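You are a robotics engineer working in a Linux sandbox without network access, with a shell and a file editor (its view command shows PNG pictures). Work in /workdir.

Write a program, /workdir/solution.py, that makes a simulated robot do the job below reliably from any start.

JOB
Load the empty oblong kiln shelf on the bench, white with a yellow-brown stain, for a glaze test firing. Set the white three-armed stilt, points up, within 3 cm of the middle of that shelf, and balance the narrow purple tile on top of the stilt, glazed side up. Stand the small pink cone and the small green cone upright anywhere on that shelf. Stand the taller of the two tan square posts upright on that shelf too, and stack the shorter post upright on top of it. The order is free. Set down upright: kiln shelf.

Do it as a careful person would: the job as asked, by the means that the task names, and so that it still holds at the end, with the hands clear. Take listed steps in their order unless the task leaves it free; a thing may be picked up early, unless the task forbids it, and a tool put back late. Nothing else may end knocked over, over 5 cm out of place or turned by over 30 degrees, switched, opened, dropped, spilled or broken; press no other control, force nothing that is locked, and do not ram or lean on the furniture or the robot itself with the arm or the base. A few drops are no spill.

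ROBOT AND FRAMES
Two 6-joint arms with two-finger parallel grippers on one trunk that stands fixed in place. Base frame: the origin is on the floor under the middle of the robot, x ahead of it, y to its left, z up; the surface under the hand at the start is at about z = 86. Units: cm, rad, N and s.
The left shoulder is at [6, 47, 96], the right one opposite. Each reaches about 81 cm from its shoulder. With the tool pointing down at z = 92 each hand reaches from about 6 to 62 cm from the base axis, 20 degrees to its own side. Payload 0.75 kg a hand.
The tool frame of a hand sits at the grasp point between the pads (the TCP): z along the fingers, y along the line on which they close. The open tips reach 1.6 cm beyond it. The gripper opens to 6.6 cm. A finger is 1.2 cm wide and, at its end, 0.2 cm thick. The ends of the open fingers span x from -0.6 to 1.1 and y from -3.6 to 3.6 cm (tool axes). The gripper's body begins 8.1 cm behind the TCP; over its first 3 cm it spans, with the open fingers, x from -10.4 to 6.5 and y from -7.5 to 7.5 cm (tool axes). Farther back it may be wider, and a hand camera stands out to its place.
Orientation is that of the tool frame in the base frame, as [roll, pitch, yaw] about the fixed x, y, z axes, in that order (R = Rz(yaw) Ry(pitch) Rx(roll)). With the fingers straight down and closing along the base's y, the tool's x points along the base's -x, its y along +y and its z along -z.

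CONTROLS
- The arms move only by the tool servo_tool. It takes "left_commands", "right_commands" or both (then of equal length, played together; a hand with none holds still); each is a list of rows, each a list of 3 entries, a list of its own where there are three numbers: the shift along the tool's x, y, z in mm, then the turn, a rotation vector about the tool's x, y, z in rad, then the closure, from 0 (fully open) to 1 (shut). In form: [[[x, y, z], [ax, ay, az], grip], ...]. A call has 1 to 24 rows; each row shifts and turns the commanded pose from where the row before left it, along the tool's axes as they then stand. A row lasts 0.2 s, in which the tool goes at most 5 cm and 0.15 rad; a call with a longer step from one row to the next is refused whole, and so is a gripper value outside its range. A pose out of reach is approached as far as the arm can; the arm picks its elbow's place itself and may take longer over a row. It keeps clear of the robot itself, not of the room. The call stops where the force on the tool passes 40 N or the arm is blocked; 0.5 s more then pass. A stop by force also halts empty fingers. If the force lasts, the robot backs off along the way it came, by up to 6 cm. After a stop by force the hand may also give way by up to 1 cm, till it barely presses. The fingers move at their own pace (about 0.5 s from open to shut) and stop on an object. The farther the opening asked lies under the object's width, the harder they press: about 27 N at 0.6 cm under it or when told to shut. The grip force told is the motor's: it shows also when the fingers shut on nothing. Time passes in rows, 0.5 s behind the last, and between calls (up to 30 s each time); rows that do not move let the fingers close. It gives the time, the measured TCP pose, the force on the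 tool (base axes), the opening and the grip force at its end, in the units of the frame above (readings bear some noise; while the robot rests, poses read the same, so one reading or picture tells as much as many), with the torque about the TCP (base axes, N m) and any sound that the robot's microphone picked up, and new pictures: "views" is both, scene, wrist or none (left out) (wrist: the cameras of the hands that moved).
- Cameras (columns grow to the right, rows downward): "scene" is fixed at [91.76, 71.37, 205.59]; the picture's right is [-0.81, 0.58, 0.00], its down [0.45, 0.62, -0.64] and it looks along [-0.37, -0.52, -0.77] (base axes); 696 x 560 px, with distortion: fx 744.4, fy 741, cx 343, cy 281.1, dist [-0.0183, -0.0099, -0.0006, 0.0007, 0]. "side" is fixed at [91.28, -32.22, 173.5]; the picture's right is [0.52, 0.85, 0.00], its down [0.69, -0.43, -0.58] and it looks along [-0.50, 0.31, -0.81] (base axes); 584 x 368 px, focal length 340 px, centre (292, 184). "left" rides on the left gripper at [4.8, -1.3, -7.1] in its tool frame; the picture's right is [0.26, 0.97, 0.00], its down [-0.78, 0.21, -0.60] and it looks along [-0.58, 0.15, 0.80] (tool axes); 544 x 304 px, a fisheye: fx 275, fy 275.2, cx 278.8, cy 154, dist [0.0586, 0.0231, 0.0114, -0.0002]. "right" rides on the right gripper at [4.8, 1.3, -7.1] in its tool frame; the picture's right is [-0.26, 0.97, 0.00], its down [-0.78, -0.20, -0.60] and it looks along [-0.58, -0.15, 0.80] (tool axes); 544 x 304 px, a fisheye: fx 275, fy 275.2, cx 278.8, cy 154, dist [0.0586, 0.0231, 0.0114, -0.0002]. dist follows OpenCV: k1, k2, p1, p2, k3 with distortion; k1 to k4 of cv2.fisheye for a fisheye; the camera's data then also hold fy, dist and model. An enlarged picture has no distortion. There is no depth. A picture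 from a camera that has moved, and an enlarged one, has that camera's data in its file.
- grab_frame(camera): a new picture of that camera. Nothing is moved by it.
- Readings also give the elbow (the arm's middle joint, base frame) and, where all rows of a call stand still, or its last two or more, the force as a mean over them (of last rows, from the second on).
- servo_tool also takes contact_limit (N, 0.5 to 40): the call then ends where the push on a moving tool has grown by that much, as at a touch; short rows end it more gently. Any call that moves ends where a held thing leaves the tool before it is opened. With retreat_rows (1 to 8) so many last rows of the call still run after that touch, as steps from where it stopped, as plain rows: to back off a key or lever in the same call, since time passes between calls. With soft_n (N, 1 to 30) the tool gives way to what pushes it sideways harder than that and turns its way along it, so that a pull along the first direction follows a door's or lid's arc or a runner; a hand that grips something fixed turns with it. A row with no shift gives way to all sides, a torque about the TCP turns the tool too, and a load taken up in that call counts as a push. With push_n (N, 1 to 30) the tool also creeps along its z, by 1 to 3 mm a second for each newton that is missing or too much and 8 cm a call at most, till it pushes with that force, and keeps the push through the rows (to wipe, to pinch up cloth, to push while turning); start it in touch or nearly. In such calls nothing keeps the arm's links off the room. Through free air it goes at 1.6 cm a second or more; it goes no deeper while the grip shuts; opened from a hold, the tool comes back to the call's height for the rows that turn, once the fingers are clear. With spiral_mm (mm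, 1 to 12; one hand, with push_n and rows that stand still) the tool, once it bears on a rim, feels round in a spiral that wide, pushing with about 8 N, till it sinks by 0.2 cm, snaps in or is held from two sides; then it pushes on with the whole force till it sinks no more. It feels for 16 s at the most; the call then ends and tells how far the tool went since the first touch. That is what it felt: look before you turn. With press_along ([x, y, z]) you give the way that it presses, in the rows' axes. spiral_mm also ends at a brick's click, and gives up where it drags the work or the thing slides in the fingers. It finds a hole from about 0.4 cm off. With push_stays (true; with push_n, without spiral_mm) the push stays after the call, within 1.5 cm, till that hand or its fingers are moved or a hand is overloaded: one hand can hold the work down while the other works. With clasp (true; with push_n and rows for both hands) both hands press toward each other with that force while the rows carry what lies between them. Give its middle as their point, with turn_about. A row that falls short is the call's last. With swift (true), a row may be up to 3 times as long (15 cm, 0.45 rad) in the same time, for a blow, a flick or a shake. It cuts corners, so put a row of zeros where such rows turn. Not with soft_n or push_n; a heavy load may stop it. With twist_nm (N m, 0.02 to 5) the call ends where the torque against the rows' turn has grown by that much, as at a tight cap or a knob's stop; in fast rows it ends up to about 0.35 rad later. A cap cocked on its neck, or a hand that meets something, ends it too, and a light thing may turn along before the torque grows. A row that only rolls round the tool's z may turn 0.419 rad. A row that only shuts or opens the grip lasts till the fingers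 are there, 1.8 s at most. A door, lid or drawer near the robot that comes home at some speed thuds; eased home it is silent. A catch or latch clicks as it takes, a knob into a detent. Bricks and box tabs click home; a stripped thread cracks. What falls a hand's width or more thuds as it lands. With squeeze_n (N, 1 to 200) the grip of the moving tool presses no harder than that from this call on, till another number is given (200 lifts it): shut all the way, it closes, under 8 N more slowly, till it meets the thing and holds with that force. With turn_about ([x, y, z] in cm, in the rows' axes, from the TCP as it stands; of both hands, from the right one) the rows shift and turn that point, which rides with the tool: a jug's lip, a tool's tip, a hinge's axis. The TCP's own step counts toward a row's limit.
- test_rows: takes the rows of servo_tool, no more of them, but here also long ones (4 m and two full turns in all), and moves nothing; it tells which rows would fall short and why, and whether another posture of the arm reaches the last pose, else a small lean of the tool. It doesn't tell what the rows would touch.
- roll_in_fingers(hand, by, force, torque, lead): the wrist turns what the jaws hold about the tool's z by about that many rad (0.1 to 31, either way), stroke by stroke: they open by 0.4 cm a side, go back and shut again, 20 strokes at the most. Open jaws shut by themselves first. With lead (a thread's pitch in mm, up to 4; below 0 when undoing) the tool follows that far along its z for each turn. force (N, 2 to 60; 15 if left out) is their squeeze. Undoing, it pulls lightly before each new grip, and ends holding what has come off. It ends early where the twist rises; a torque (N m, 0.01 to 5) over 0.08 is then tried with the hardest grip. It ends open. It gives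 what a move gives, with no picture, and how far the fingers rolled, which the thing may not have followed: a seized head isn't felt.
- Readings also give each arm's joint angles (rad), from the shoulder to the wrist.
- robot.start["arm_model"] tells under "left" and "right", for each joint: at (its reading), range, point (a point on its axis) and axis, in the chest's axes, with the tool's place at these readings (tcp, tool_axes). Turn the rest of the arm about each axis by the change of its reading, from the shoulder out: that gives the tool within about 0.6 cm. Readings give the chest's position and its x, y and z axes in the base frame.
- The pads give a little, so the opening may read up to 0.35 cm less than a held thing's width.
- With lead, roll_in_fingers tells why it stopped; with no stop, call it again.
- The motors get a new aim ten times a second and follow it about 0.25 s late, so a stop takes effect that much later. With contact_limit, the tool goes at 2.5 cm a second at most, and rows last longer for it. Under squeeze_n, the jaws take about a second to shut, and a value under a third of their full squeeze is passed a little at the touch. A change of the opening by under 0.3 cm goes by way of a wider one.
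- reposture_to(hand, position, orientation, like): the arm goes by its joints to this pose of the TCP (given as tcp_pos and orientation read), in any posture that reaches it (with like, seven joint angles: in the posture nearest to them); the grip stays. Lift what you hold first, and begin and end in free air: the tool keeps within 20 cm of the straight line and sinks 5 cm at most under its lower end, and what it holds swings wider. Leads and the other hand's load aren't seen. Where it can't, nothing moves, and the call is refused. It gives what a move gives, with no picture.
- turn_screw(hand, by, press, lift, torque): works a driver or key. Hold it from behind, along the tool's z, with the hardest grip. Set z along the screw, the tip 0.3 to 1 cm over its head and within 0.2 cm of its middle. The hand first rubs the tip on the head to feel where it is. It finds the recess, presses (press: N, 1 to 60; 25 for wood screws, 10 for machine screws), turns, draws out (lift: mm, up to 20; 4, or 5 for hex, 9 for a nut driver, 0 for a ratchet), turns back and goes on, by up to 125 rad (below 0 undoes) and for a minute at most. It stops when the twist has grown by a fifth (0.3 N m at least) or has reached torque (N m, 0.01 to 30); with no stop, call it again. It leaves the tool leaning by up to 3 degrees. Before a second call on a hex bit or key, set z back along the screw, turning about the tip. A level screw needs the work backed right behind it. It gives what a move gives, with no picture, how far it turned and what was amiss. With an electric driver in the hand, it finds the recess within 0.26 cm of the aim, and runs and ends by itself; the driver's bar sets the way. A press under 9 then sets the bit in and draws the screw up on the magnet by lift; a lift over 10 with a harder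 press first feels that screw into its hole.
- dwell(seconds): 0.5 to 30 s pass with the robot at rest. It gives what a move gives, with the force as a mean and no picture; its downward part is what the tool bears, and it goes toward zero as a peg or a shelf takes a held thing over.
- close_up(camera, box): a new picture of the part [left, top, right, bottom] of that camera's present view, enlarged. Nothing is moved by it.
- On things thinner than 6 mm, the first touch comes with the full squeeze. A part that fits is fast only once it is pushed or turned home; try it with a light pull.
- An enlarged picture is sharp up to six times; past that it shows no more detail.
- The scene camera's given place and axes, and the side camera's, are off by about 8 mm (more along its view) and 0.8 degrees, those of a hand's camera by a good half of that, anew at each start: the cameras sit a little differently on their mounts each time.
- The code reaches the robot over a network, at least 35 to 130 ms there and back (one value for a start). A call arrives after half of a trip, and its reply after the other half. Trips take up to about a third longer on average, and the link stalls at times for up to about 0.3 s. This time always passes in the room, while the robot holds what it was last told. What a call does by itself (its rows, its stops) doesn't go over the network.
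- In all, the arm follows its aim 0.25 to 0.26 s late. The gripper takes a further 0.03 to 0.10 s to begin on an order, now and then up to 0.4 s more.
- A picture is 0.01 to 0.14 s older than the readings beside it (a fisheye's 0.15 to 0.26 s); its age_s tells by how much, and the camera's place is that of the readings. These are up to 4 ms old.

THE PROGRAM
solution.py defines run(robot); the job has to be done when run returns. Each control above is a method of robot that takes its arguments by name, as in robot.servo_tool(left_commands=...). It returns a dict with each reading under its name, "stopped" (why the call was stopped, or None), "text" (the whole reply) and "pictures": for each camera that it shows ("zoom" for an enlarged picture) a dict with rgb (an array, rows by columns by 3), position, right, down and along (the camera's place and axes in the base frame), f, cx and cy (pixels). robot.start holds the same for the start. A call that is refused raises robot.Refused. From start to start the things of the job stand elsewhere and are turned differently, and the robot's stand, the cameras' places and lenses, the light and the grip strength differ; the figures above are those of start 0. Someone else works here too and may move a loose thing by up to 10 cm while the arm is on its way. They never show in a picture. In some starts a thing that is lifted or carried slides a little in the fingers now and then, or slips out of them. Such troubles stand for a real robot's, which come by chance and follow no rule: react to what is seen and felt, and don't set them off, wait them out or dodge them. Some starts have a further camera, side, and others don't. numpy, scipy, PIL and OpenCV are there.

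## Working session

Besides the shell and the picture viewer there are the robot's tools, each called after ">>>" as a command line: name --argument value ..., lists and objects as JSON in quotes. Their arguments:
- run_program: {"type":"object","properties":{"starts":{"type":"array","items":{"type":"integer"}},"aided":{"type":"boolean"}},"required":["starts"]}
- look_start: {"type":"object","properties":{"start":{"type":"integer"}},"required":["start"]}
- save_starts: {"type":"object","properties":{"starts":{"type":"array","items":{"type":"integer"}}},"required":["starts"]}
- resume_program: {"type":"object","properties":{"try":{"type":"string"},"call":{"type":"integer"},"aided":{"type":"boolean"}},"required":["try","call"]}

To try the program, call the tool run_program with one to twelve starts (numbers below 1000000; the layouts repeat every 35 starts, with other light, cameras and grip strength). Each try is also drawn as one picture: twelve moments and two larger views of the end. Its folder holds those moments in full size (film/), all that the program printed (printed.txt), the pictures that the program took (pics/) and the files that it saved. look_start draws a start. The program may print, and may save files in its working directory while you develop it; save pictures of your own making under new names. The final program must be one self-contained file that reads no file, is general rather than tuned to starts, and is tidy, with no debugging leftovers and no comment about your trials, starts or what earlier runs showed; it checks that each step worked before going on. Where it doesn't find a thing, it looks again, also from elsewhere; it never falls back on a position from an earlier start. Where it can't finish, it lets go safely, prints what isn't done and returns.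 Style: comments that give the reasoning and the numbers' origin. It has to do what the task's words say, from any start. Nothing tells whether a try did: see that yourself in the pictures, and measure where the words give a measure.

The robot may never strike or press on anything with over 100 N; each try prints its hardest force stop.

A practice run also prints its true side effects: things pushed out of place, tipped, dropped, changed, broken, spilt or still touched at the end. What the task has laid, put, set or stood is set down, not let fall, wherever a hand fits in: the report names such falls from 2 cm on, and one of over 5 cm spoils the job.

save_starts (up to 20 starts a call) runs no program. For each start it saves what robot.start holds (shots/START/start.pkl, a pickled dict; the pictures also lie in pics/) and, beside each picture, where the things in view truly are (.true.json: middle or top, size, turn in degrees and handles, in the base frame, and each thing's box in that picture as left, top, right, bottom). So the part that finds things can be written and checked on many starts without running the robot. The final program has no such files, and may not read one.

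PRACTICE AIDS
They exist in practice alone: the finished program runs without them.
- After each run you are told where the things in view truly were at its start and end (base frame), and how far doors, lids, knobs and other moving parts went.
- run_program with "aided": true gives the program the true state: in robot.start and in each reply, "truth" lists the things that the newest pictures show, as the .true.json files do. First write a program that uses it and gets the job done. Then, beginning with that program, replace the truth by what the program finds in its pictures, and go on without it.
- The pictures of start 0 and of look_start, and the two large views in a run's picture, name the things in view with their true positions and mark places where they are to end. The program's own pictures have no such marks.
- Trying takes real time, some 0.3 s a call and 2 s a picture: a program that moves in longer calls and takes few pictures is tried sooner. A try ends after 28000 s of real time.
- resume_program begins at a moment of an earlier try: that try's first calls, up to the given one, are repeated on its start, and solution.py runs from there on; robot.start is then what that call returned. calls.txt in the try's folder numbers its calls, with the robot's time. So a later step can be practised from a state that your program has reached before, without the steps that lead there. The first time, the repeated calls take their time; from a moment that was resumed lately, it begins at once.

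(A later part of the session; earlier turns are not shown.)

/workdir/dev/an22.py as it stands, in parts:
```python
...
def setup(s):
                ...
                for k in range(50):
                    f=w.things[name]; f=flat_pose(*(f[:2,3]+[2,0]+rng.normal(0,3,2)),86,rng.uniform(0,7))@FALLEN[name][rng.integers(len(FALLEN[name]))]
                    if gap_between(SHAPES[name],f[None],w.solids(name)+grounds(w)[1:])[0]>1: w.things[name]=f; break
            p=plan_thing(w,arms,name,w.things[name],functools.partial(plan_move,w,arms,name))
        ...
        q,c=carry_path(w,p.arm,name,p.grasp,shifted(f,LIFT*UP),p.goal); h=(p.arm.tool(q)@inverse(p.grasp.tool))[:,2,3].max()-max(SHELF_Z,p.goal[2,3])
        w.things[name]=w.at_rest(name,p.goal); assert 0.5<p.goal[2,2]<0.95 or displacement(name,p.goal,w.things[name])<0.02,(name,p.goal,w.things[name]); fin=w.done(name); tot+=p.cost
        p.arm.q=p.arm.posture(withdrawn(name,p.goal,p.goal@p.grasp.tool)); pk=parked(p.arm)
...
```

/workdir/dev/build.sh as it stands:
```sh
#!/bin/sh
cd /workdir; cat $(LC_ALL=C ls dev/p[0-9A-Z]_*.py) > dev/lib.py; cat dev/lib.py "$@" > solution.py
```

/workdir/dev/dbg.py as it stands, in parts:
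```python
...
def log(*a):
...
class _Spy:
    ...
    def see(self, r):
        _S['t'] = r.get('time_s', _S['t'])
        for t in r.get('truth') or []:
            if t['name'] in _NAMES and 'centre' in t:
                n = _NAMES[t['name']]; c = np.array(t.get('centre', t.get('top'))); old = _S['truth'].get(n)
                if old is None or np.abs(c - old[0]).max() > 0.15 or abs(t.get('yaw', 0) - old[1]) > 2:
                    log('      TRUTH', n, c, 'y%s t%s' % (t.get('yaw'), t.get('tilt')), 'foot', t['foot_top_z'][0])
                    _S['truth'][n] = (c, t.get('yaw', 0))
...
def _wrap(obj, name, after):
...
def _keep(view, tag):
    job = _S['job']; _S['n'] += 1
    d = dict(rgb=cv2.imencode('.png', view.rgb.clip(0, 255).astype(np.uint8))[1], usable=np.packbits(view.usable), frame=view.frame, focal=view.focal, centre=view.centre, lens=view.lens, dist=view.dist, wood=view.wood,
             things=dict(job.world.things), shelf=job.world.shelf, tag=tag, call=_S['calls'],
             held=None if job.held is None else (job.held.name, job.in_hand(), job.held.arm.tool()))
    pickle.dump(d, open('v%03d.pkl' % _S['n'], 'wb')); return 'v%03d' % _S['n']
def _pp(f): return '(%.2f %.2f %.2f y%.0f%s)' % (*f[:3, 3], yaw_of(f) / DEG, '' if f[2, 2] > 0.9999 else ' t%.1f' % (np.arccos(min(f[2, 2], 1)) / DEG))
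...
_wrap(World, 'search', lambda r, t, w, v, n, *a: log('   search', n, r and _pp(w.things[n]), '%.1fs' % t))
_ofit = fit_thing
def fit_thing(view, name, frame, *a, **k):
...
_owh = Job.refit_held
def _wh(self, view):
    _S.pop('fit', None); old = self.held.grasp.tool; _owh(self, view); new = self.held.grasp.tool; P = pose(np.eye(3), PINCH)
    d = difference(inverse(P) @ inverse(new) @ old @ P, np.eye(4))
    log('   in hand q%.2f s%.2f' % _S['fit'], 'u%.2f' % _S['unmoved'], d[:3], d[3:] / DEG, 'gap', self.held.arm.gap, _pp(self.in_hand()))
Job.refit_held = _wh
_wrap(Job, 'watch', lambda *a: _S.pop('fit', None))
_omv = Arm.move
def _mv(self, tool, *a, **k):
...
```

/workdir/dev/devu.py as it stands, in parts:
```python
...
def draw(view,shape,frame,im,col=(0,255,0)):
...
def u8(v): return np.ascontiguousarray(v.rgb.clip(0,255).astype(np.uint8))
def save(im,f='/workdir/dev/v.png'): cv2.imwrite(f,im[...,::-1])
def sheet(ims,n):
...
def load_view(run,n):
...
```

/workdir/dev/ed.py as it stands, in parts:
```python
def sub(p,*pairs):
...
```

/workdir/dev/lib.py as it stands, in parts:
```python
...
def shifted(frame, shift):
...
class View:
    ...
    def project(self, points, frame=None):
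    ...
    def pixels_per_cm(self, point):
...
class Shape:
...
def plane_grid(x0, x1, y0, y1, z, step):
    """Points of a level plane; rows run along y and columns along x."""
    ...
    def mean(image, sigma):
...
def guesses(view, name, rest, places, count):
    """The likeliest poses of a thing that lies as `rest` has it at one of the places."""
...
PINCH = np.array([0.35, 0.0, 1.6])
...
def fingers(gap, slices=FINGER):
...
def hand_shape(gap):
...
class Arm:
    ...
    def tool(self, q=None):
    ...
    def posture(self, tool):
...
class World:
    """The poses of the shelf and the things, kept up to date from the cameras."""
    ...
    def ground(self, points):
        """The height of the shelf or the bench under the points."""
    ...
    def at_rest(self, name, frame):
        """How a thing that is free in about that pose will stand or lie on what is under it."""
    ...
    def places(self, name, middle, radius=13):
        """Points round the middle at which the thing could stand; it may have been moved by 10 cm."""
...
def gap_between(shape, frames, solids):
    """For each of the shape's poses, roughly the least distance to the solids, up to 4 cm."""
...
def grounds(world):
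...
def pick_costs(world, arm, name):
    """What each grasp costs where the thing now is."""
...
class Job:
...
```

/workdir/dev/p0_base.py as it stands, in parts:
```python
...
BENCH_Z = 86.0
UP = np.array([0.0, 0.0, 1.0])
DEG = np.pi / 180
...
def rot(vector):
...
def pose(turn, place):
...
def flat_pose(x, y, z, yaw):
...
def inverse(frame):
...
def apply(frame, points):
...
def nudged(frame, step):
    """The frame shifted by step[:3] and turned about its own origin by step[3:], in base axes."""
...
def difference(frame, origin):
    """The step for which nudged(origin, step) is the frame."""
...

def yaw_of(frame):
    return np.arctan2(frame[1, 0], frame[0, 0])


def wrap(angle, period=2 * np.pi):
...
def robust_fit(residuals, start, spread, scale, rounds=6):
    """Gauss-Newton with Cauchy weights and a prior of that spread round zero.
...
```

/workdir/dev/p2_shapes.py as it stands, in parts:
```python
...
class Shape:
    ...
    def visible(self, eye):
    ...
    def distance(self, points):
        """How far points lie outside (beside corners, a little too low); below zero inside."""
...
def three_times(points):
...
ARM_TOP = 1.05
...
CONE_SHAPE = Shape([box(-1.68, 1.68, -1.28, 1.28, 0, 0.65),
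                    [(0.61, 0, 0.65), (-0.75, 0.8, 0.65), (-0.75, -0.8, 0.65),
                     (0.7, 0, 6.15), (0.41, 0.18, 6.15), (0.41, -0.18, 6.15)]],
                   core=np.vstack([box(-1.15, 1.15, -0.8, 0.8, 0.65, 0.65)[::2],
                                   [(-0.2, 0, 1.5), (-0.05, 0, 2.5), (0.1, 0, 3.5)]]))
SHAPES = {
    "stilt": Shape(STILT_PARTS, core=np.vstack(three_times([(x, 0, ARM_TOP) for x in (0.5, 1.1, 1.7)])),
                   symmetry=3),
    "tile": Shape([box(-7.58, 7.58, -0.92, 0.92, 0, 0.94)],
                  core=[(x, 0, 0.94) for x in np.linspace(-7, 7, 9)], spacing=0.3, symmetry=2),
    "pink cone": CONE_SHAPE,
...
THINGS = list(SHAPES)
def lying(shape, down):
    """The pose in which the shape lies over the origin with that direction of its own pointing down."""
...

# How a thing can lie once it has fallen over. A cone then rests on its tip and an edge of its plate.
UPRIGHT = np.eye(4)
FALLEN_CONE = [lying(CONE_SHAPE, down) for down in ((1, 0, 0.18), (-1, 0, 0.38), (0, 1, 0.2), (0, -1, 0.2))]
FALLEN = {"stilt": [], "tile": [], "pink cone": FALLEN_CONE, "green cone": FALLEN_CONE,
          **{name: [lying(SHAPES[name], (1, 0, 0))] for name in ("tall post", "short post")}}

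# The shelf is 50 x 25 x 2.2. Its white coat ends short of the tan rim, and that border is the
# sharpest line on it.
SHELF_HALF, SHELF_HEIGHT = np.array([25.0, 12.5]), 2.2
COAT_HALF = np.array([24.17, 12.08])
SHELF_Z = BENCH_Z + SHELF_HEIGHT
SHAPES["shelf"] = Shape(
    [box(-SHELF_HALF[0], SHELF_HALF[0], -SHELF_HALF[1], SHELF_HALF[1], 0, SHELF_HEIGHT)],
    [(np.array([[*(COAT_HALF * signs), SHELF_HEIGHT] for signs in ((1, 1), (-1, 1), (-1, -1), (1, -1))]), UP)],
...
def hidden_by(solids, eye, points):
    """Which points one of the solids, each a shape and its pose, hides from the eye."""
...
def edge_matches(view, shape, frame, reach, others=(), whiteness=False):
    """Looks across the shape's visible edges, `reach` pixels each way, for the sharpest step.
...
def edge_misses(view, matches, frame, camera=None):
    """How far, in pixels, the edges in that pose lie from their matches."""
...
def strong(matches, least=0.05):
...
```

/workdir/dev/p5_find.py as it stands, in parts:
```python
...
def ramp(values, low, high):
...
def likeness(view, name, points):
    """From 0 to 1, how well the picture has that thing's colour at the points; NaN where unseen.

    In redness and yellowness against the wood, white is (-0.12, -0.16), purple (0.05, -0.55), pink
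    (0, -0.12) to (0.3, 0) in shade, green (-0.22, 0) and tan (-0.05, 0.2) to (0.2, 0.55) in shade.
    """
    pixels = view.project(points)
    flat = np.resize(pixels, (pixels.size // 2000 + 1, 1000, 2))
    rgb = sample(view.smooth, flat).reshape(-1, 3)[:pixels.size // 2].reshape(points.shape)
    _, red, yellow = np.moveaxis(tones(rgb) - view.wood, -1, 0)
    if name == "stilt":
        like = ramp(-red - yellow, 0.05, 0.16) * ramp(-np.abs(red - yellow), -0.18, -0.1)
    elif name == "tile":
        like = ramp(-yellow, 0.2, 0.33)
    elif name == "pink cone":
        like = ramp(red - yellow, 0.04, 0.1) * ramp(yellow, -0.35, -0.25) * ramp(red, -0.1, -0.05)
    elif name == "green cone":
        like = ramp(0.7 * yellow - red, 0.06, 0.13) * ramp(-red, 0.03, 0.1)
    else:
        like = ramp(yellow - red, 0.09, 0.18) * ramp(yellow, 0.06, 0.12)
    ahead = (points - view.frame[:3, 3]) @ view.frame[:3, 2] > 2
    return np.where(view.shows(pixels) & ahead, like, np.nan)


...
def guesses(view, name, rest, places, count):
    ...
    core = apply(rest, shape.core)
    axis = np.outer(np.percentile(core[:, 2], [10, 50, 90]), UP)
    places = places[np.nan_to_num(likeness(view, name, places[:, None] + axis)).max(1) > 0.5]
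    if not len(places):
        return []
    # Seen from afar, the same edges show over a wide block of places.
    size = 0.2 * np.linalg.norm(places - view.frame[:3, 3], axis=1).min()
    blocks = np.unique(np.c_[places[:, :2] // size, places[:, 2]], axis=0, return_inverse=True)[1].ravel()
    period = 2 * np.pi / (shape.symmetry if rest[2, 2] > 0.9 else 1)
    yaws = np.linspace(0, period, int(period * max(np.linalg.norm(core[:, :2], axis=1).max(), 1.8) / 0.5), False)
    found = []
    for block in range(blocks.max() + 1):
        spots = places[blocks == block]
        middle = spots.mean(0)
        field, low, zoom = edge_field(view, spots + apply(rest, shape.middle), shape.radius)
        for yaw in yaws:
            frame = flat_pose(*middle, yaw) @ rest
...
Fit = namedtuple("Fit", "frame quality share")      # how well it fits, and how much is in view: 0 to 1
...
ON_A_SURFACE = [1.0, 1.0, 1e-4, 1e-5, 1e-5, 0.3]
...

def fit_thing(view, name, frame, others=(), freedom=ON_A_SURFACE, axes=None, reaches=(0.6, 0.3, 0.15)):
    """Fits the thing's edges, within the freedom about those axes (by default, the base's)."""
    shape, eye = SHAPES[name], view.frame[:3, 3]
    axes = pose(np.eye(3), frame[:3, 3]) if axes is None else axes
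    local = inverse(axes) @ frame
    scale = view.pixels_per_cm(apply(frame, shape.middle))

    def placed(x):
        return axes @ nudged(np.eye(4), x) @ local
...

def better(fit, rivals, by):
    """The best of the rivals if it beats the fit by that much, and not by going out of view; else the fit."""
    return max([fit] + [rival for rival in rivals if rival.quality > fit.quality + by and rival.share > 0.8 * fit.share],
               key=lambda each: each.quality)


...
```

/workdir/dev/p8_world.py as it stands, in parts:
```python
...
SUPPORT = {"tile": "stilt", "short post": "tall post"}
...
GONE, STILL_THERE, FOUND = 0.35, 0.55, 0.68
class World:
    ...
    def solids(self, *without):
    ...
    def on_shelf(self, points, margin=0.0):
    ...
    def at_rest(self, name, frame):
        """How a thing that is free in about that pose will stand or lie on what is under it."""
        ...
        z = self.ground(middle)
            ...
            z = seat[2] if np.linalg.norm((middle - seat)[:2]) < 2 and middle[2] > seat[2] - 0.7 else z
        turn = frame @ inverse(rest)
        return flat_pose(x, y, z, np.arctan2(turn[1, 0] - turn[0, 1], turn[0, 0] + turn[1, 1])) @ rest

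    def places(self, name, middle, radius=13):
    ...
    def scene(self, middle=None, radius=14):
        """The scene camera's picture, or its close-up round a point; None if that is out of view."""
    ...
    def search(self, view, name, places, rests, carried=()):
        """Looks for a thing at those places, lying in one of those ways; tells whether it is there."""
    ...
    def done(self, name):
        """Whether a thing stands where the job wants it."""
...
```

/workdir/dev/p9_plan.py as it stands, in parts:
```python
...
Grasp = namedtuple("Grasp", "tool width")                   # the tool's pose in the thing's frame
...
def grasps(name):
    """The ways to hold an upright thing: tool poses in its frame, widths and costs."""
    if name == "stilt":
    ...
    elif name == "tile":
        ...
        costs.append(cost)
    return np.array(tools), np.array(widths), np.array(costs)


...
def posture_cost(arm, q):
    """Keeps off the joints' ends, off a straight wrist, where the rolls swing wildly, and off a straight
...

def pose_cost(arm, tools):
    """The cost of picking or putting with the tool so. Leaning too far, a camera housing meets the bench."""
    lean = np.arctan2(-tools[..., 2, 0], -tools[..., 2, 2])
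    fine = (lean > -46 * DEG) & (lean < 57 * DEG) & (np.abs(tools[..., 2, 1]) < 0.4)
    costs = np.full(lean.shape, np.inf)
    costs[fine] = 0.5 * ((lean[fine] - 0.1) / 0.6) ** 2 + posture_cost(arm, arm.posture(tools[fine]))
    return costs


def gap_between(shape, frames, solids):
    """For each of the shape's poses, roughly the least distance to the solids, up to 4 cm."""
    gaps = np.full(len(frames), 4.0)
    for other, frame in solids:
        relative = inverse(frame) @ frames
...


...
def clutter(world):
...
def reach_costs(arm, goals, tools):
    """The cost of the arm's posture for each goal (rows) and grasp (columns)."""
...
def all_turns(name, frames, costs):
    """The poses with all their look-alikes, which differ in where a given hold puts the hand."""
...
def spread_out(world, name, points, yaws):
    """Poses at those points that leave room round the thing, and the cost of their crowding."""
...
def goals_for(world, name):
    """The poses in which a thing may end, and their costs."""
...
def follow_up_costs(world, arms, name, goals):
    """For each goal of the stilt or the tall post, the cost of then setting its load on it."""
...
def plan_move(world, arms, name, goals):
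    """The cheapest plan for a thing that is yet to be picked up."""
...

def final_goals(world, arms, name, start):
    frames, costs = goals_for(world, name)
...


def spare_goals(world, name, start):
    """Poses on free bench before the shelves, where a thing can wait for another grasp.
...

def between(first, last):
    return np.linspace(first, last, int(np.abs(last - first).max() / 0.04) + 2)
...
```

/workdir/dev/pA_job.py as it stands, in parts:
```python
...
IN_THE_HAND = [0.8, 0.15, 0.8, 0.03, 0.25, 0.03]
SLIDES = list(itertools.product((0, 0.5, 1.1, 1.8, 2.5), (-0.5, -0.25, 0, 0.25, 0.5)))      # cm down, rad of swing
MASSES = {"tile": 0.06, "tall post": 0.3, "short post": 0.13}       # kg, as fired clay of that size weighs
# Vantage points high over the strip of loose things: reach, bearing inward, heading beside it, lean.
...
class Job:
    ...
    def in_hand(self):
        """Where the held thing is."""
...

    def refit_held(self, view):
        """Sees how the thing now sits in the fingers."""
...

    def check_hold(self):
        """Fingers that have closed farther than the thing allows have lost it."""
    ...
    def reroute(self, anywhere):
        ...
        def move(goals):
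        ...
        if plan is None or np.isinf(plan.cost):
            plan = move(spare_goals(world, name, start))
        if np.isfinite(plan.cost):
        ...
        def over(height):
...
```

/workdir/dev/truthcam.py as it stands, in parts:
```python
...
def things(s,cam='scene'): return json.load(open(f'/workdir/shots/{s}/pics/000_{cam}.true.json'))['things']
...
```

View /workdir/dev/v.png

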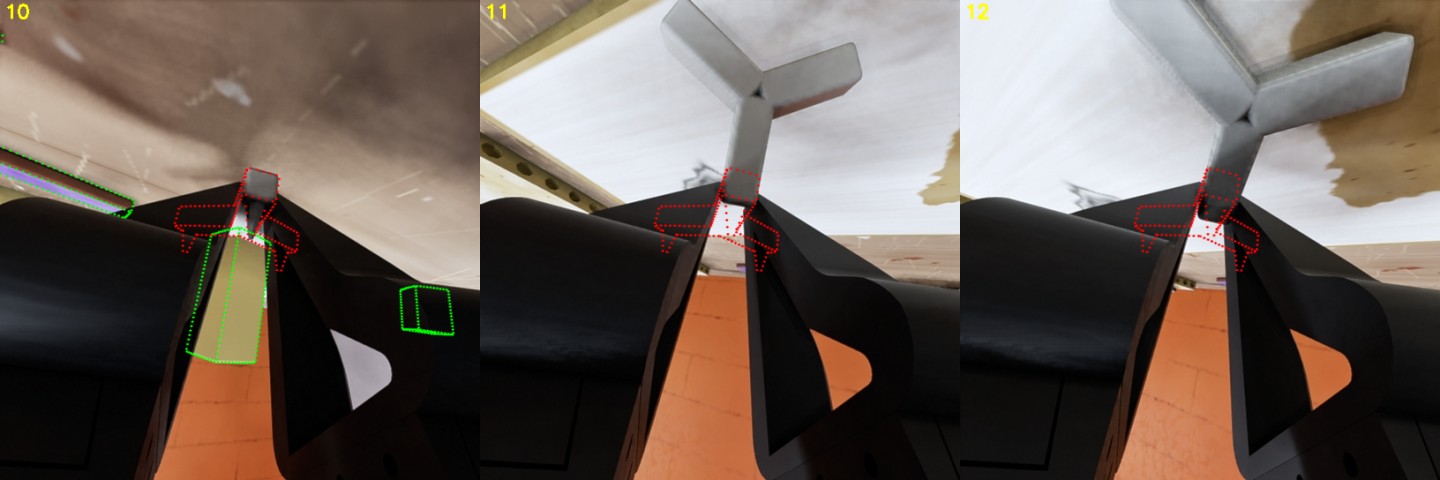

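```bash
cd /workdir; cp dev/p*.py dev/dbg.py keep/; cat > dev/e50.py <<'EOF'
from ed import *
sub('p0_base.py',('''def yaw_of(frame):
    return np.arctan2(frame[1, 0], frame[0, 0])
''','''def yaw_of(frame):
    """The turn about the vertical that is left once the frame is tipped upright by the shortest way."""
    return np.arctan2(frame[1, 0] - frame[0, 1], frame[0, 0] + frame[1, 1])
'''))
between('p2_shapes.py','# How a thing can lie once','# The shelf is 50','''# How a thing can lie once it has fallen over. A cone then rests on its tip and an edge of its plate.
UPRIGHT = np.eye(4)
FALLEN_CONE = [lying(CONE_SHAPE, down) for down in ((1, 0, 0.18), (-1, 0, 0.38), (0, 1, 0.2), (0, -1, 0.2))]
FALLEN = {"stilt": [lying(SHAPES["stilt"], UP)], "tile": [],
          "pink cone": FALLEN_CONE, "green cone": FALLEN_CONE,
          **{name: [lying(SHAPES[name], (1, 0, 0))] for name in ("tall post", "short post")}}
# The hand can't turn the low things all the way up again, but they right themselves from these poses:
# the stilt on two arms' ends at 62 degrees (it would tip at 75), a cone on an edge of its plate at 30.
TILTED_CONE = [lying(CONE_SHAPE, (0.58 * x, 0.58 * y, -1)) for x, y in ((1, 0), (-1, 0), (0, 1), (0, -1))]
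TILTED = {"stilt": [lying(SHAPES["stilt"], down) for down in three_times((-1.88, 0, -1))],
          "pink cone": TILTED_CONE, "green cone": TILTED_CONE}

''')
sub('p5_find.py',('(shape.symmetry if rest[2, 2] > 0.9 else 1)','(shape.symmetry if abs(rest[2, 2]) > 0.9 else 1)'))
between('p5_find.py','def fit_thing','def better','''def fit_edges(views, name, frame, freedom, axes, reaches=(0.6, 0.3, 0.15)):
    """Fits the thing's edges, within the freedom about those axes, to views given with what may hide it."""
    shape, local, x = SHAPES[name], inverse(axes) @ frame, np.zeros(6)

    def placed(step):
        return axes @ nudged(np.eye(4), step) @ local

    for reach in reaches:
        found = []
        for view, others in views:
            pixels = reach * view.pixels_per_cm(apply(frame, shape.middle))
            matches = strong(edge_matches(view, shape, placed(x), max(pixels, 2), others), 0.035)
            found.append((view, matches, np.sqrt(np.minimum(matches[3] / 0.15, 1)) / max(0.2 * pixels, 0.5)))
        if sum(len(weight) for _, _, weight in found) < 10:
            break
        x, _ = robust_fit(lambda step: np.concatenate([weight * edge_misses(view, matches, placed(step))
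                                                       for view, matches, weight in found]), x, freedom, 1.0, 4)
    return placed(x)


def judge(view, name, frame, others):
    """How well the view bears out the thing's edges and colour in that pose."""
    shape, eye = SHAPES[name], view.frame[:3, 3]
    scale = view.pixels_per_cm(apply(frame, shape.middle))
    matches = edge_matches(view, shape, frame, max(0.2 * scale, 3), others)
    share = len(matches[0]) / max(shape.visible(apply(inverse(frame), eye)).sum(), 1)
    core = apply(frame, shape.core)
    colour = likeness(view, name, core)[~hidden_by(others, eye, core)]
    if len(matches[0]) < 10 or np.isnan(colour).all():
        return Fit(frame, 0.0, 0.0)
    near = ramp(-np.abs(edge_misses(view, matches, frame)) / max(0.07 * scale, 0.8), -2, -1)
    support = (near * ramp(matches[3], 0.02, 0.08)).mean()
    # In the hand's shade the stilt's white takes on the bench's colour; so near, its outline is proof enough.
    tint = max(ramp(np.nanmean(colour), 0.1, 0.5), 0.9 * (name == "stilt" and scale > 15))
    return Fit(frame, float(support * tint), float(share))


def fit_thing(view, name, frame, others, freedom=ON_A_SURFACE, reaches=(0.6, 0.3, 0.15)):
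    axes = pose(np.eye(3), frame[:3, 3])
    return judge(view, name, fit_edges([(view, others)], name, frame, freedom, axes, reaches), others)


''')
sub('p8_world.py',('''        turn = frame @ inverse(rest)
        return flat_pose(x, y, z, np.arctan2(turn[1, 0] - turn[0, 1], turn[0, 0] + turn[1, 1])) @ rest
''','''        return flat_pose(x, y, z, yaw_of(frame @ inverse(rest))) @ rest
'''))
sub('p9_plan.py',('''    return np.array(tools), np.array(widths), np.array(costs)
''','''    if name == "stilt":
        # On its points, its arms are held alike, but from their other face.
        tools += [pose(rot([np.pi, 0, 0]), ARM_TOP * UP) @ tool for tool in tools]
        widths, costs = 2 * widths, 2 * costs
    return np.array(tools), np.array(widths), np.array(costs)
'''),('"""The ways to hold an upright thing: tool','"""The ways to hold a thing: tool'))
between('p9_plan.py','def pose_cost','def gap_between','''def pose_cost(arm, tools):
    """The cost of picking or putting with the tool so.

    Leaning beyond -46 or 57 degrees, a camera housing meets the bench unless the fingers are well above it.
    """
    lean = np.arctan2(-tools[..., 2, 0], -tools[..., 2, 2])
    fine = (lean > -62 * DEG) & (lean < 76 * DEG) & (np.abs(tools[..., 2, 1]) < 0.4)
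    costs = np.where(fine, 0.5 * ((lean - 0.1) / 0.6) ** 2 + 8 * ((lean < -46 * DEG) | (lean > 57 * DEG)), np.inf)
    costs[fine] += posture_cost(arm, arm.posture(tools[fine]))
    return costs


''')
between('p9_plan.py','def final_goals','def between(first','''def spare_goals(world, name, rests):
    """Poses of those kinds on free bench before the shelves, where a thing can wait for another grasp."""
    size = SHAPES[name].radius
    points = plane_grid(25.5 + size / 2, 50 - size, -48, 48, BENCH_Z, 4).reshape(-1, 3)
    points = points[(world.clutter.distance(points) > size + 2) & ~world.on_shelf(points, -size - 2)]
    frames, costs = [], []
    for rest in rests:
        yaws = np.arange(0, 360 / SHAPES[name].symmetry, 30) if abs(rest[2, 2]) > 0.9 else np.arange(0, 360, 45)
        flat, crowding = spread_out(world, name, points, yaws * DEG)
        frames.append(flat @ rest)
        costs.append(crowding + 3 * (rest is not UPRIGHT))
    return np.concatenate(frames), np.concatenate(costs)


def waiting_goals(world, name, start):
    """Spare poses for a thing that is now so. One that has fallen over may stay so, and only be turned."""
    fallen = sorted(FALLEN[name], key=lambda rest: -rest[2, :3] @ start[2, :3])
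    return spare_goals(world, name, [UPRIGHT] + fallen[:int(start[2, 2] < 0.5)])


def relay_goals(world, arms, name, start, goals):
    """The spare poses, each with the cost of going on from there to one of the goals."""
    frames, costs = waiting_goals(world, name, start)
    (tools, _, plain), (ends, end_costs) = grasps(name), all_turns(name, *goals)
    onward = np.full(len(frames), np.inf)
    for arm in arms:
        finish = (reach_costs(arm, ends, tools) + end_costs[:, None]).min(0) + plain
        some = np.isfinite(finish)
        onward = np.minimum(onward, (reach_costs(arm, frames, tools[some]) + finish[some]).min(1, initial=np.inf))
    return frames, costs + onward


def plan_thing(world, arms, name, start, move):
    """A plan that takes the thing to its goal or, if that is much dearer, to a place on the way.

    `move` gives the cheapest plan for some goals.
    """
    if name in TILTED and start[2, 2] < 0.5:
        goals = spare_goals(world, name, TILTED[name][::SHAPES[name].symmetry])
    elif name in SUPPORT and not world.done(SUPPORT[name]):
        return move(waiting_goals(world, name, start))
    else:
        frames, costs = goals_for(world, name)
        goals = frames, costs + follow_up_costs(world, arms, name, frames)
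    plan = move(goals)
    if plan.cost > 8 and len(goals[0]):
        relay = move(relay_goals(world, arms, name, start, goals))
        if relay.cost < plan.cost:
            later = copy.copy(world)
            later.things = {**world.things, name: relay.goal}
            if plan_move(later, arms, name, goals).cost + 4 < plan.cost:
                return relay
    return plan


''')
sub('p2_shapes.py',('''[lying(SHAPES["stilt"], down) for down in three_times((-1.88, 0, -1))],
          "pink''','''[lying(SHAPES["stilt"], (-1.88, 0, -1))], "pink'''))
sub('p9_plan.py',('TILTED[name][::SHAPES[name].symmetry]','TILTED[name]'))
sub('pA_job.py',('move(spare_goals(world, name, start))','move(waiting_goals(world, name, start))'),
('''SLIDES = list(itertools.product((0, 0.5, 1.1, 1.8, 2.5), (-0.5, -0.25, 0, 0.25, 0.5)))      # cm down, rad of swing
''','''# The slides (cm down) and swings (rad) from which fits set out, about a centimetre apart at the far end.
# Held by one arm, the stilt can swing all the way round.
SLIDES = {name: (0, 0.5, 1.1, 1.8, 2.5) if "post" in name else (0, 0.5) for name in THINGS}
SWINGS = {**{name: np.arange(-2, 3) * 0.25 for name in THINGS},
          "stilt": np.arange(-12, 13) * 0.25, "tile": np.arange(-6, 7) * 0.1}
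'''))
between('pA_job.py','    def refit_held','    def check_hold','''    def refit_held(self, near):
        """Sees how the thing now sits in the fingers. The scene camera shows what they hide from the hand's."""
        _, arm, name, grasp, _ = self.held
        axes = arm.tool() @ pose(np.eye(3), PINCH)
        far = self.world.scene(axes[:3, 3])
        hand = [(hand_shape(round(arm.gap, 1)), arm.tool())]
        views = [(near, [])] + [(far, hand + self.world.solids())] * (far is not None)

        def judged(frame):
            fits = [judge(view, name, frame, others) for view, others in views]
            share = sum(fit.share for fit in fits)
            return Fit(frame, sum(fit.quality * fit.share for fit in fits) / (share + 1e-6), share)

        def fit(depth, swing):
            change = pose(rot([0, swing, 0]), -depth * axes[2, :3] * [1, 0, 1])
            return judged(fit_edges(views, name, axes @ change @ inverse(axes) @ self.in_hand(), IN_THE_HAND, axes))

        # A post that has slid along itself still fits with its long edges, so only a near-perfect fit ends the search.
        best = fit(0, 0)
        if best.quality < 0.95:
            rivals = [fit(*start) for start in itertools.product(SLIDES[name], SWINGS[name])]
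            best = better(best, rivals, max(0.06, 0.7 - best.quality))
        # Where most of it is hidden, a fit can drift; then only a clear gain counts.
        if best.quality > max(STILL_THERE, judged(self.in_hand()).quality + (0.02 if best.share > 0.3 else 0.35)):
            self.held = self.held._replace(grasp=Grasp(inverse(best.frame) @ arm.tool(), grasp.width))

''')
between('dbg.py','_ofit = fit_thing','_obf =','''_oj = judge
def judge(view, name, frame, others):
    r = _oj(view, name, frame, others); _S.setdefault('judged', []).append(r); return r
''')
between('dbg.py','def _wh(','Job.refit_held =','''def _wh(self, view):
    _S['judged'] = []; old = self.held.grasp.tool; was = self.in_hand(); _owh(self, view); new = self.held.grasp.tool; P = pose(np.eye(3), PINCH)
    d = difference(inverse(P) @ inverse(new) @ old @ P, np.eye(4))
    at = lambda f: ' '.join('%.2f/%.2f' % r[1:] for r in [r for r in _S['judged'] if np.allclose(r.frame, f)][-2:])
    log('   in hand', at(self.in_hand()), 'u', at(was), 'n%d' % len(_S['judged']), d[:3], d[3:] / DEG, 'gap', self.held.arm.gap, _pp(self.in_hand()))
''')
sub('dbg.py',("_wrap(Job, 'watch', lambda *a: _S.pop('fit', None))\n",""),
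 ("job.in_hand(), job.held.arm.tool()))","job.in_hand(), job.held.arm.tool()), gap=job.held and job.held.arm.gap, truth=dict(_S.get('raw', {})))"),
 ("                if old is None or","                _S.setdefault('raw', {})[n] = (_S['calls'], t)\n                if old is None or"))
sub('an22.py',("FALLEN[name][rng.integers(len(FALLEN[name]))]","FALLEN[name][rng.integers(len(FALLEN[name]))]\n                    if name=='stilt' and s%2: f=w.shelf@flat_pose(*rng.normal(0,2,2),2.2,rng.uniform(0,7))@FALLEN[name][0]; w.things[name]=f; break"),
 ("assert 0.5<p.goal[2,2]<0.95","assert 0.4<p.goal[2,2]<0.95"))
EOF
cd dev && python3 e50.py && cd .. && sh dev/build.sh dev/dbg.py && cd dev && (OMP_NUM_THREADS=1 timeout 550 python3 an22.py F1 0 1 2 3 > f0.txt 2>&1 & OMP_NUM_THREADS=1 timeout 550 python3 an22.py F1 4 5 6 7 > f1.txt 2>&1; wait; cat f0.txt f1.txt)
```

```text
0 st> l 18 L74/-44 h4|st l 3 L35 h4|ti l 4 L28 h4|pi> r 6 L-40/30|pi r 3 L35 h4|gr> r 5 L45/-36|gr r 6 L41 h3|ta> l 6 L0/0|ta l 4 L56/-34 h5|sh l 7 L56/-34 h4 T61 31s
1 st> l 20 L74/-44 h6|st l 2 L20 h3|ti l 4 L10 h4|pi> r 8 L-4/-4|pi> r 5 L35/-46|pi r 1 L20 h4|gr> r 5 L-40/31|gr r 4 L35 h4|ta> l 6 L5/5|ta l 4 L46/-44 h5|sh l 5 L56/-34 h4 T62 34s
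2 st> r 18 L74/-44 h4|st r 3 L35|ti r 6 L-25 h4|pi> r 5 L-40/30|pi r 1 L10|gr> r 5 L26/-44|gr r 4 L28|ta> l 9 L15/15|ta r 7 L46/-44 h4|sh r 7 L56/-34 h4 T64 11s
3 st> l 19 L74/-44 h6|st l 4 L41 h4|ti l 5 L28 h4|pi> r 5 L26/-45|pi r 1 L20 h4|gr> r 5 L-30/40|gr r 5 L20 h5|ta l 4 L50/-40 h5|sh l 6 L46/-44 h4 T53 28s
4 st> l 18 L74/-44 h4|st l 2 L28 h5|ti l 4 L20 h4|pi> l 5 L-40/30|pi r 1 L28 h4|gr> r 8 L-4/-4|gr> r 5 L-40/41|gr r 4 L35 h4|ta l 7 L56/-34 h4|sh l 5 L46/-44 h4 T59 45s
5 st> l 18 L74/-44 h6|st l 4 L35 h4|ti l 4 L28 h4|pi> r 5 L35/-46|pi r 1 L28|gr> r 5 L-40/41|gr r 3 L41|ta l 4 L46/-44 h4|sh l 5 L46/-44 h4 T50 22s
6 st> l 18 L74/-44 h4|st l 6 L46 h4|ti l 7 L46 h4|pi> r 5 L-40/30|pi r 2 L35|gr> r 5 L45/-25|gr r 6 L50 h4|ta l 4 L46/-44 h4|sh l 5 L50/-40 h4 T57 11s
7 st> r 18 L74/-44 h6|st r 3 L35|ti r 5 L28 h4|pi> r 5 L-40/31|pi r 2 L20 h4|gr> r 5 L26/-45|gr r 3 L35 h4|tall:X|STUCK T41 11s
```

```bash
cd /workdir/dev; cat > an40.py <<'EOF'
from an22 import *
# fallen things at random places: how often is there a plan that rights them?
name=sys.argv[1].replace('_',' '); bad=0;N=0
for s in map(int,sys.argv[2:]):
    w,arms=setup(s); rng=np.random.default_rng(s); home=w.things[name]
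    if name=='short post':
        p=plan_thing(w,arms,'tall post',w.things['tall post'],functools.partial(plan_move,w,arms,'tall post')); w.things['tall post']=p.goal
    for k in range(3):
        while True:
            xy=home[:2,3]+rng.uniform(0,1)*(w.shelf[:2,3]-home[:2,3])*(k>0)+rng.normal(0,3,2)
            f=flat_pose(*xy,w.ground(np.r_[xy,0]),rng.uniform(0,7))@FALLEN[name][rng.integers(len(FALLEN[name]))]
            if gap_between(SHAPES[name],shifted(f,0.1*UP)[None],w.solids(name)+grounds(w)[1:])[0]>0.05 and gap_between(SHAPES[name],f[None],w.solids(name)+clutter(w))[0]>0.5 and xy[0]>27: break
        w.things[name]=f; out=[]; t=time.time()
        for n in range(4):
            p=plan_thing(w,arms,name,w.things[name],functools.partial(plan_move,w,arms,name))
            if not np.isfinite(p.cost): out.append('X pick %s'%[np.isfinite(pick_costs(w,a,name)).sum() for a in arms]); break
            out.append('%s%.0f L%d/%d'%(p.arm.name[0],p.cost,lean(p,p.goal),lean(p,w.things[name]))); w.things[name]=w.at_rest(name,p.goal)
            if w.things[name][2,2]>0.9: break
        print(s,xy.round(),'axis',f[:2,2].round(1),out,'%ds'%(time.time()-t),flush=True)
EOF
(OMP_NUM_THREADS=1 timeout 550 python3 an40.py tall_post 7 8 9 10 11 12 13 14 15 16 > f0.txt 2>&1 & OMP_NUM_THREADS=1 timeout 550 python3 an40.py stilt 7 8 9 10 11 12 13 14 15 16 > f1.txt 2>&1; wait; cat f0.txt f1.txt)
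```

```text
7 [36.  6.] axis [-0.  1.] ['l7 L56/-34'] 3s
7 [41.  1.] axis [ 0.9 -0.5] ['l6 L15/15', 'r5 L56/-34'] 5s
7 [57. -9.] axis [-0.4  0.9] ['l16 L-25/65'] 4s
8 [37. 22.] axis [ 0.7 -0.7] ['l4 L56/-34'] 1s
8 [56. 13.] axis [-0.9  0.5] ['l5 L-44/46'] 1s
8 [47. 27.] axis [-0.2  1. ] ['l4 L-44/46'] 1s
9 [37. -5.] axis [ 0.7 -0.7] ['r6 L56/-34'] 6s
9 [44.  2.] axis [ 0.7 -0.7] ['l7 L15/15', 'r5 L56/-34'] 21s
9 [53. -7.] axis [ 0.5 -0.9] ['X pick [np.int64(0), np.int64(0)]'] 3s
10 [40. 21.] axis [0.5 0.9] ['l4 L46/-44'] 1s
10 [53. 22.] axis [ 0.9 -0.4] ['l6 L15/15', 'l4 L50/-40'] 4s
10 [54. 16.] axis [1.  0.2] ['l7 L15/15', 'l4 L50/-40'] 4s
11 [36. 18.] axis [1.  0.2] ['l6 L0/0', 'l4 L46/-44'] 6s
11 [36. 12.] axis [0.6 0.8] ['l6 L5/5', 'l4 L46/-44'] 5s
11 [63. -4.] axis [-0.9 -0.4] ['r7 L-35/55'] 5s
12 [44. -1.] axis [0.3 1. ] ['l5 L-35/55'] 1s
12 [ 61. -11.] axis [-0.8 -0.6] ['r6 L-44/46'] 5s
12 [53. -8.] axis [0.3 1. ] ['r8 L30/30', 'l4 L46/-44'] 4s
13 [31. 36.] axis [ 0.8 -0.6] ['l5 L46/-44'] 2s
13 [34. 36.] axis [-1.   0.3] ['l7 L-10/-10', 'l4 L46/-44'] 4s
13 [41. 35.] axis [ 0.7 -0.7] ['l4 L56/-34'] 3s
14 [30. 33.] axis [ 0.3 -1. ] ['X pick [np.int64(0), np.int64(0)]'] 2s
14 [53. 12.] axis [-0.9 -0.4] ['l5 L-44/46'] 7s
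14 [46. 14.] axis [ 1.  -0.2] ['l8 L15/15', 'l5 L56/-34'] 17s
15 [46. 29.] axis [-0.7  0.7] ['l6 L46/-44'] 1s
15 [60. 15.] axis [ 0.9 -0.4] ['l8 L30/30', 'l4 L56/-34'] 5s
15 [57. 15.] axis [ 1.  -0.1] ['l8 L30/30', 'l4 L56/-34'] 5s
16 [41.  1.] axis [ 0.8 -0.6] ['l7 L15/15', 'r6 L56/-34'] 7s
16 [ 74. -15.] axis [0.4 0.9] ['X pick [np.int64(0), np.int64(0)]'] 2s
16 [ 59. -10.] axis [-0.9  0.4] ['r17 L-25/65'] 7s
7 [ 35. -16.] axis [-0.  0.] ['r16 L74/-44'] 2s
7 [ 57. -13.] axis [-0.  0.] ['r18 L74/-44'] 2s
7 [ 63. -20.] axis [0. 0.] ['r19 L74/-44'] 8s
8 [38. 11.] axis [-0.  0.] ['l17 L74/-44'] 2s
8 [57.  9.] axis [-0.  0.] ['l18 L-43/75'] 3s
8 [34.  9.] axis [-0.  0.] ['l17 L74/-44'] 2s
9 [ 37. -17.] axis [ 0. -0.] ['r17 L74/-44'] 5s
9 [ 62. -14.] axis [0. 0.] ['r17 L-43/75'] 2s
9 [ 35. -19.] axis [0. 0.] ['r16 L74/-44'] 2s
10 [27. 17.] axis [0. 0.] ['l16 L74/-44'] 3s
10 [47. 20.] axis [ 0. -0.] ['l20 L10/10', 'l16 L74/-44'] 7s
10 [42. 15.] axis [-0.  0.] ['l16 L74/-44'] 3s
11 [43.  1.] axis [0. 0.] ['l19 L28/28', 'l17 L74/-44'] 6s
11 [42. -2.] axis [0. 0.] ['r18 L10/10', 'r16 L74/-44'] 5s
11 [63. -5.] axis [-0. -0.] ['r23 L50/50', 'l18 L74/-44'] 8s
12 [33. -4.] axis [0. 0.] ['l18 L74/-44'] 3s
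12 [ 60. -12.] axis [-0. -0.] ['r22 L41/41', 'l16 L74/-44'] 17s
12 [ 34. -10.] axis [-0. -0.] ['r17 L74/-44'] 3s
13 [34. 25.] axis [-0.  0.] ['l17 L74/-44'] 2s
13 [46. 28.] axis [0. 0.] ['l20 L74/-44'] 2s
13 [62. 26.] axis [ 0. -0.] ['l18 L74/-44'] 2s
14 [29. 16.] axis [ 0. -0.] ['l16 L74/-44'] 2s
14 [50.  9.] axis [ 0. -0.] ['l17 L74/-44'] 5s
14 [55.  8.] axis [-0. -0.] ['l21 L28/28', 'l16 L74/-44'] 13s
15 [28. 12.] axis [0. 0.] ['l16 L74/-44'] 2s
15 [48. 11.] axis [-0.  0.] ['l17 L74/-44'] 2s
15 [48.  9.] axis [ 0. -0.] ['l17 L74/-44'] 2s
16 [40. -9.] axis [-0.  0.] ['r17 L74/-44'] 2s
16 [ 58. -13.] axis [ 0. -0.] ['r17 L74/-44'] 10s
16 [ 43. -12.] axis [ 0. -0.] ['r19 L0/0', 'l17 L74/-44'] 5s
```

```bash
cd /workdir/dev; cat > an41.py <<'EOF'
from devu import *
class R: pass
ims=[]
for n in (13,14,15,16,17):
    v,d=load_view('018_start1888',n); w=World(R()); w.shelf=d['shelf']; w.things=dict(d['things']); w.lost={'stilt'}
    t=time.time(); ok=w.search(v,'stilt',w.places('stilt',np.array([59.2,5.5])),[UPRIGHT]+FALLEN['stilt'])
    f=w.things['stilt']; print(n,ok,f[:3,3],f[2,2],yaw_of(f@inverse(FALLEN['stilt'][0]))/DEG,judge(v,'stilt',f,[])[1:],'%.1fs'%(time.time()-t))
    if ok:
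        # how well does the wrong way up fit?
        g=[fit_thing(v,'stilt',x,[]) for x in guesses(v,'stilt',UPRIGHT,w.places('stilt',f[:3,3],4),5)]; print('   upright',[round(x.quality,2) for x in g])
    im=u8(v); draw(v,SHAPES['stilt'],f,im); c=v.project(f[:3,3]).astype(int).clip(100,v.size-100); ims.append(cv2.resize(im[c[1]-100:c[1]+100,c[0]-100:c[0]+100],(300,300)))
save(sheet(ims,5))
EOF
OMP_NUM_THREADS=1 timeout 300 python3 an41.py
```

```text
13 True [55.04  9.59 90.5 ] -0.999999999999995 15.14411051768144 (0.880317590853408, 0.9583333333333334) 4.5s
   upright [0.44, 0.35, 0.27, 0.21, 0.27]
14 False [59.18  5.55 88.2 ] 1.0 0.0 (0.10031974105392967, 1.0) 1.5s
15 True [55.01  9.6  90.5 ] -0.9999999999999885 15.13201166703789 (0.8347555723894429, 1.0) 1.2s
   upright [0.46, 0.29, 0.29, 0.29, 0.44]
16 True [55.02  9.59 90.5 ] -0.9999999999999897 15.031954659298776 (0.8989552221647673, 1.0) 2.9s
   upright [0.45, 0.21, 0.22, 0.33, 0.26]
17 True [55.06  9.63 90.5 ] -0.999999999999998 15.193657097780557 (0.9324273623921787, 0.7077922077922078) 4.0s
   upright [0.47, 0.33, 0.51, 0.39, 0.26]
```

View /workdir/dev/v.png

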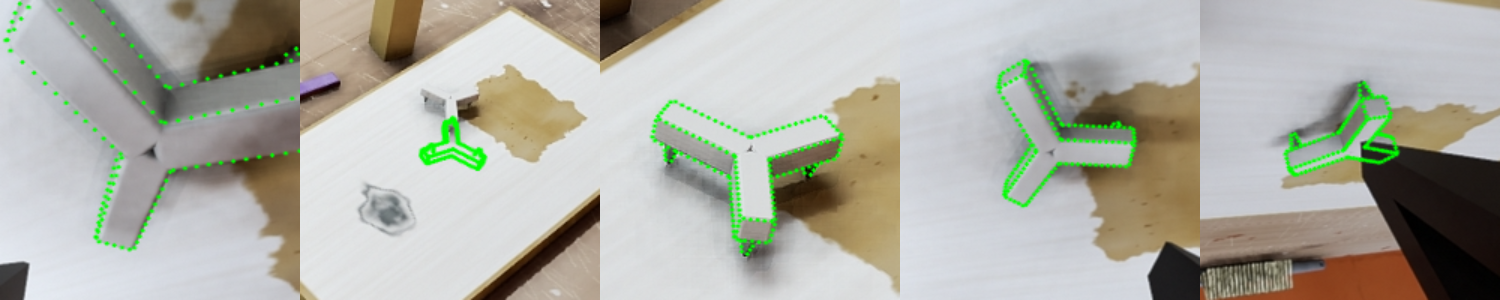

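```bash
cd /workdir; cat > dev/sab.py <<'EOF'


# ======== practice only: lays things over first, to try the recoveries ========
_PENDING = {'stilt': [lying(SHAPES['stilt'], (-1.88, 0, 1))], 'pink cone': FALLEN_CONE[:2], 'green cone': FALLEN_CONE[2:], 'tall post': FALLEN['tall post'], 'short post': FALLEN['short post']}
_opt = plan_thing
def plan_thing(world, arms, name, start, move):
    if name in _PENDING:
        p = move(spare_goals(world, name, _PENDING[name])); log('SABOTAGE', name, p.cost)
        if np.isfinite(p.cost): return p
        del _PENDING[name]
    return _opt(world, arms, name, start, move)
_orl = Job.release
def _rl(self, frame):
    _PENDING.pop(self.held.name, None); _orl(self, frame)
Job.release = _rl
EOF
sh dev/build.sh dev/dbg.py dev/sab.py
```

```text
(no output)
```

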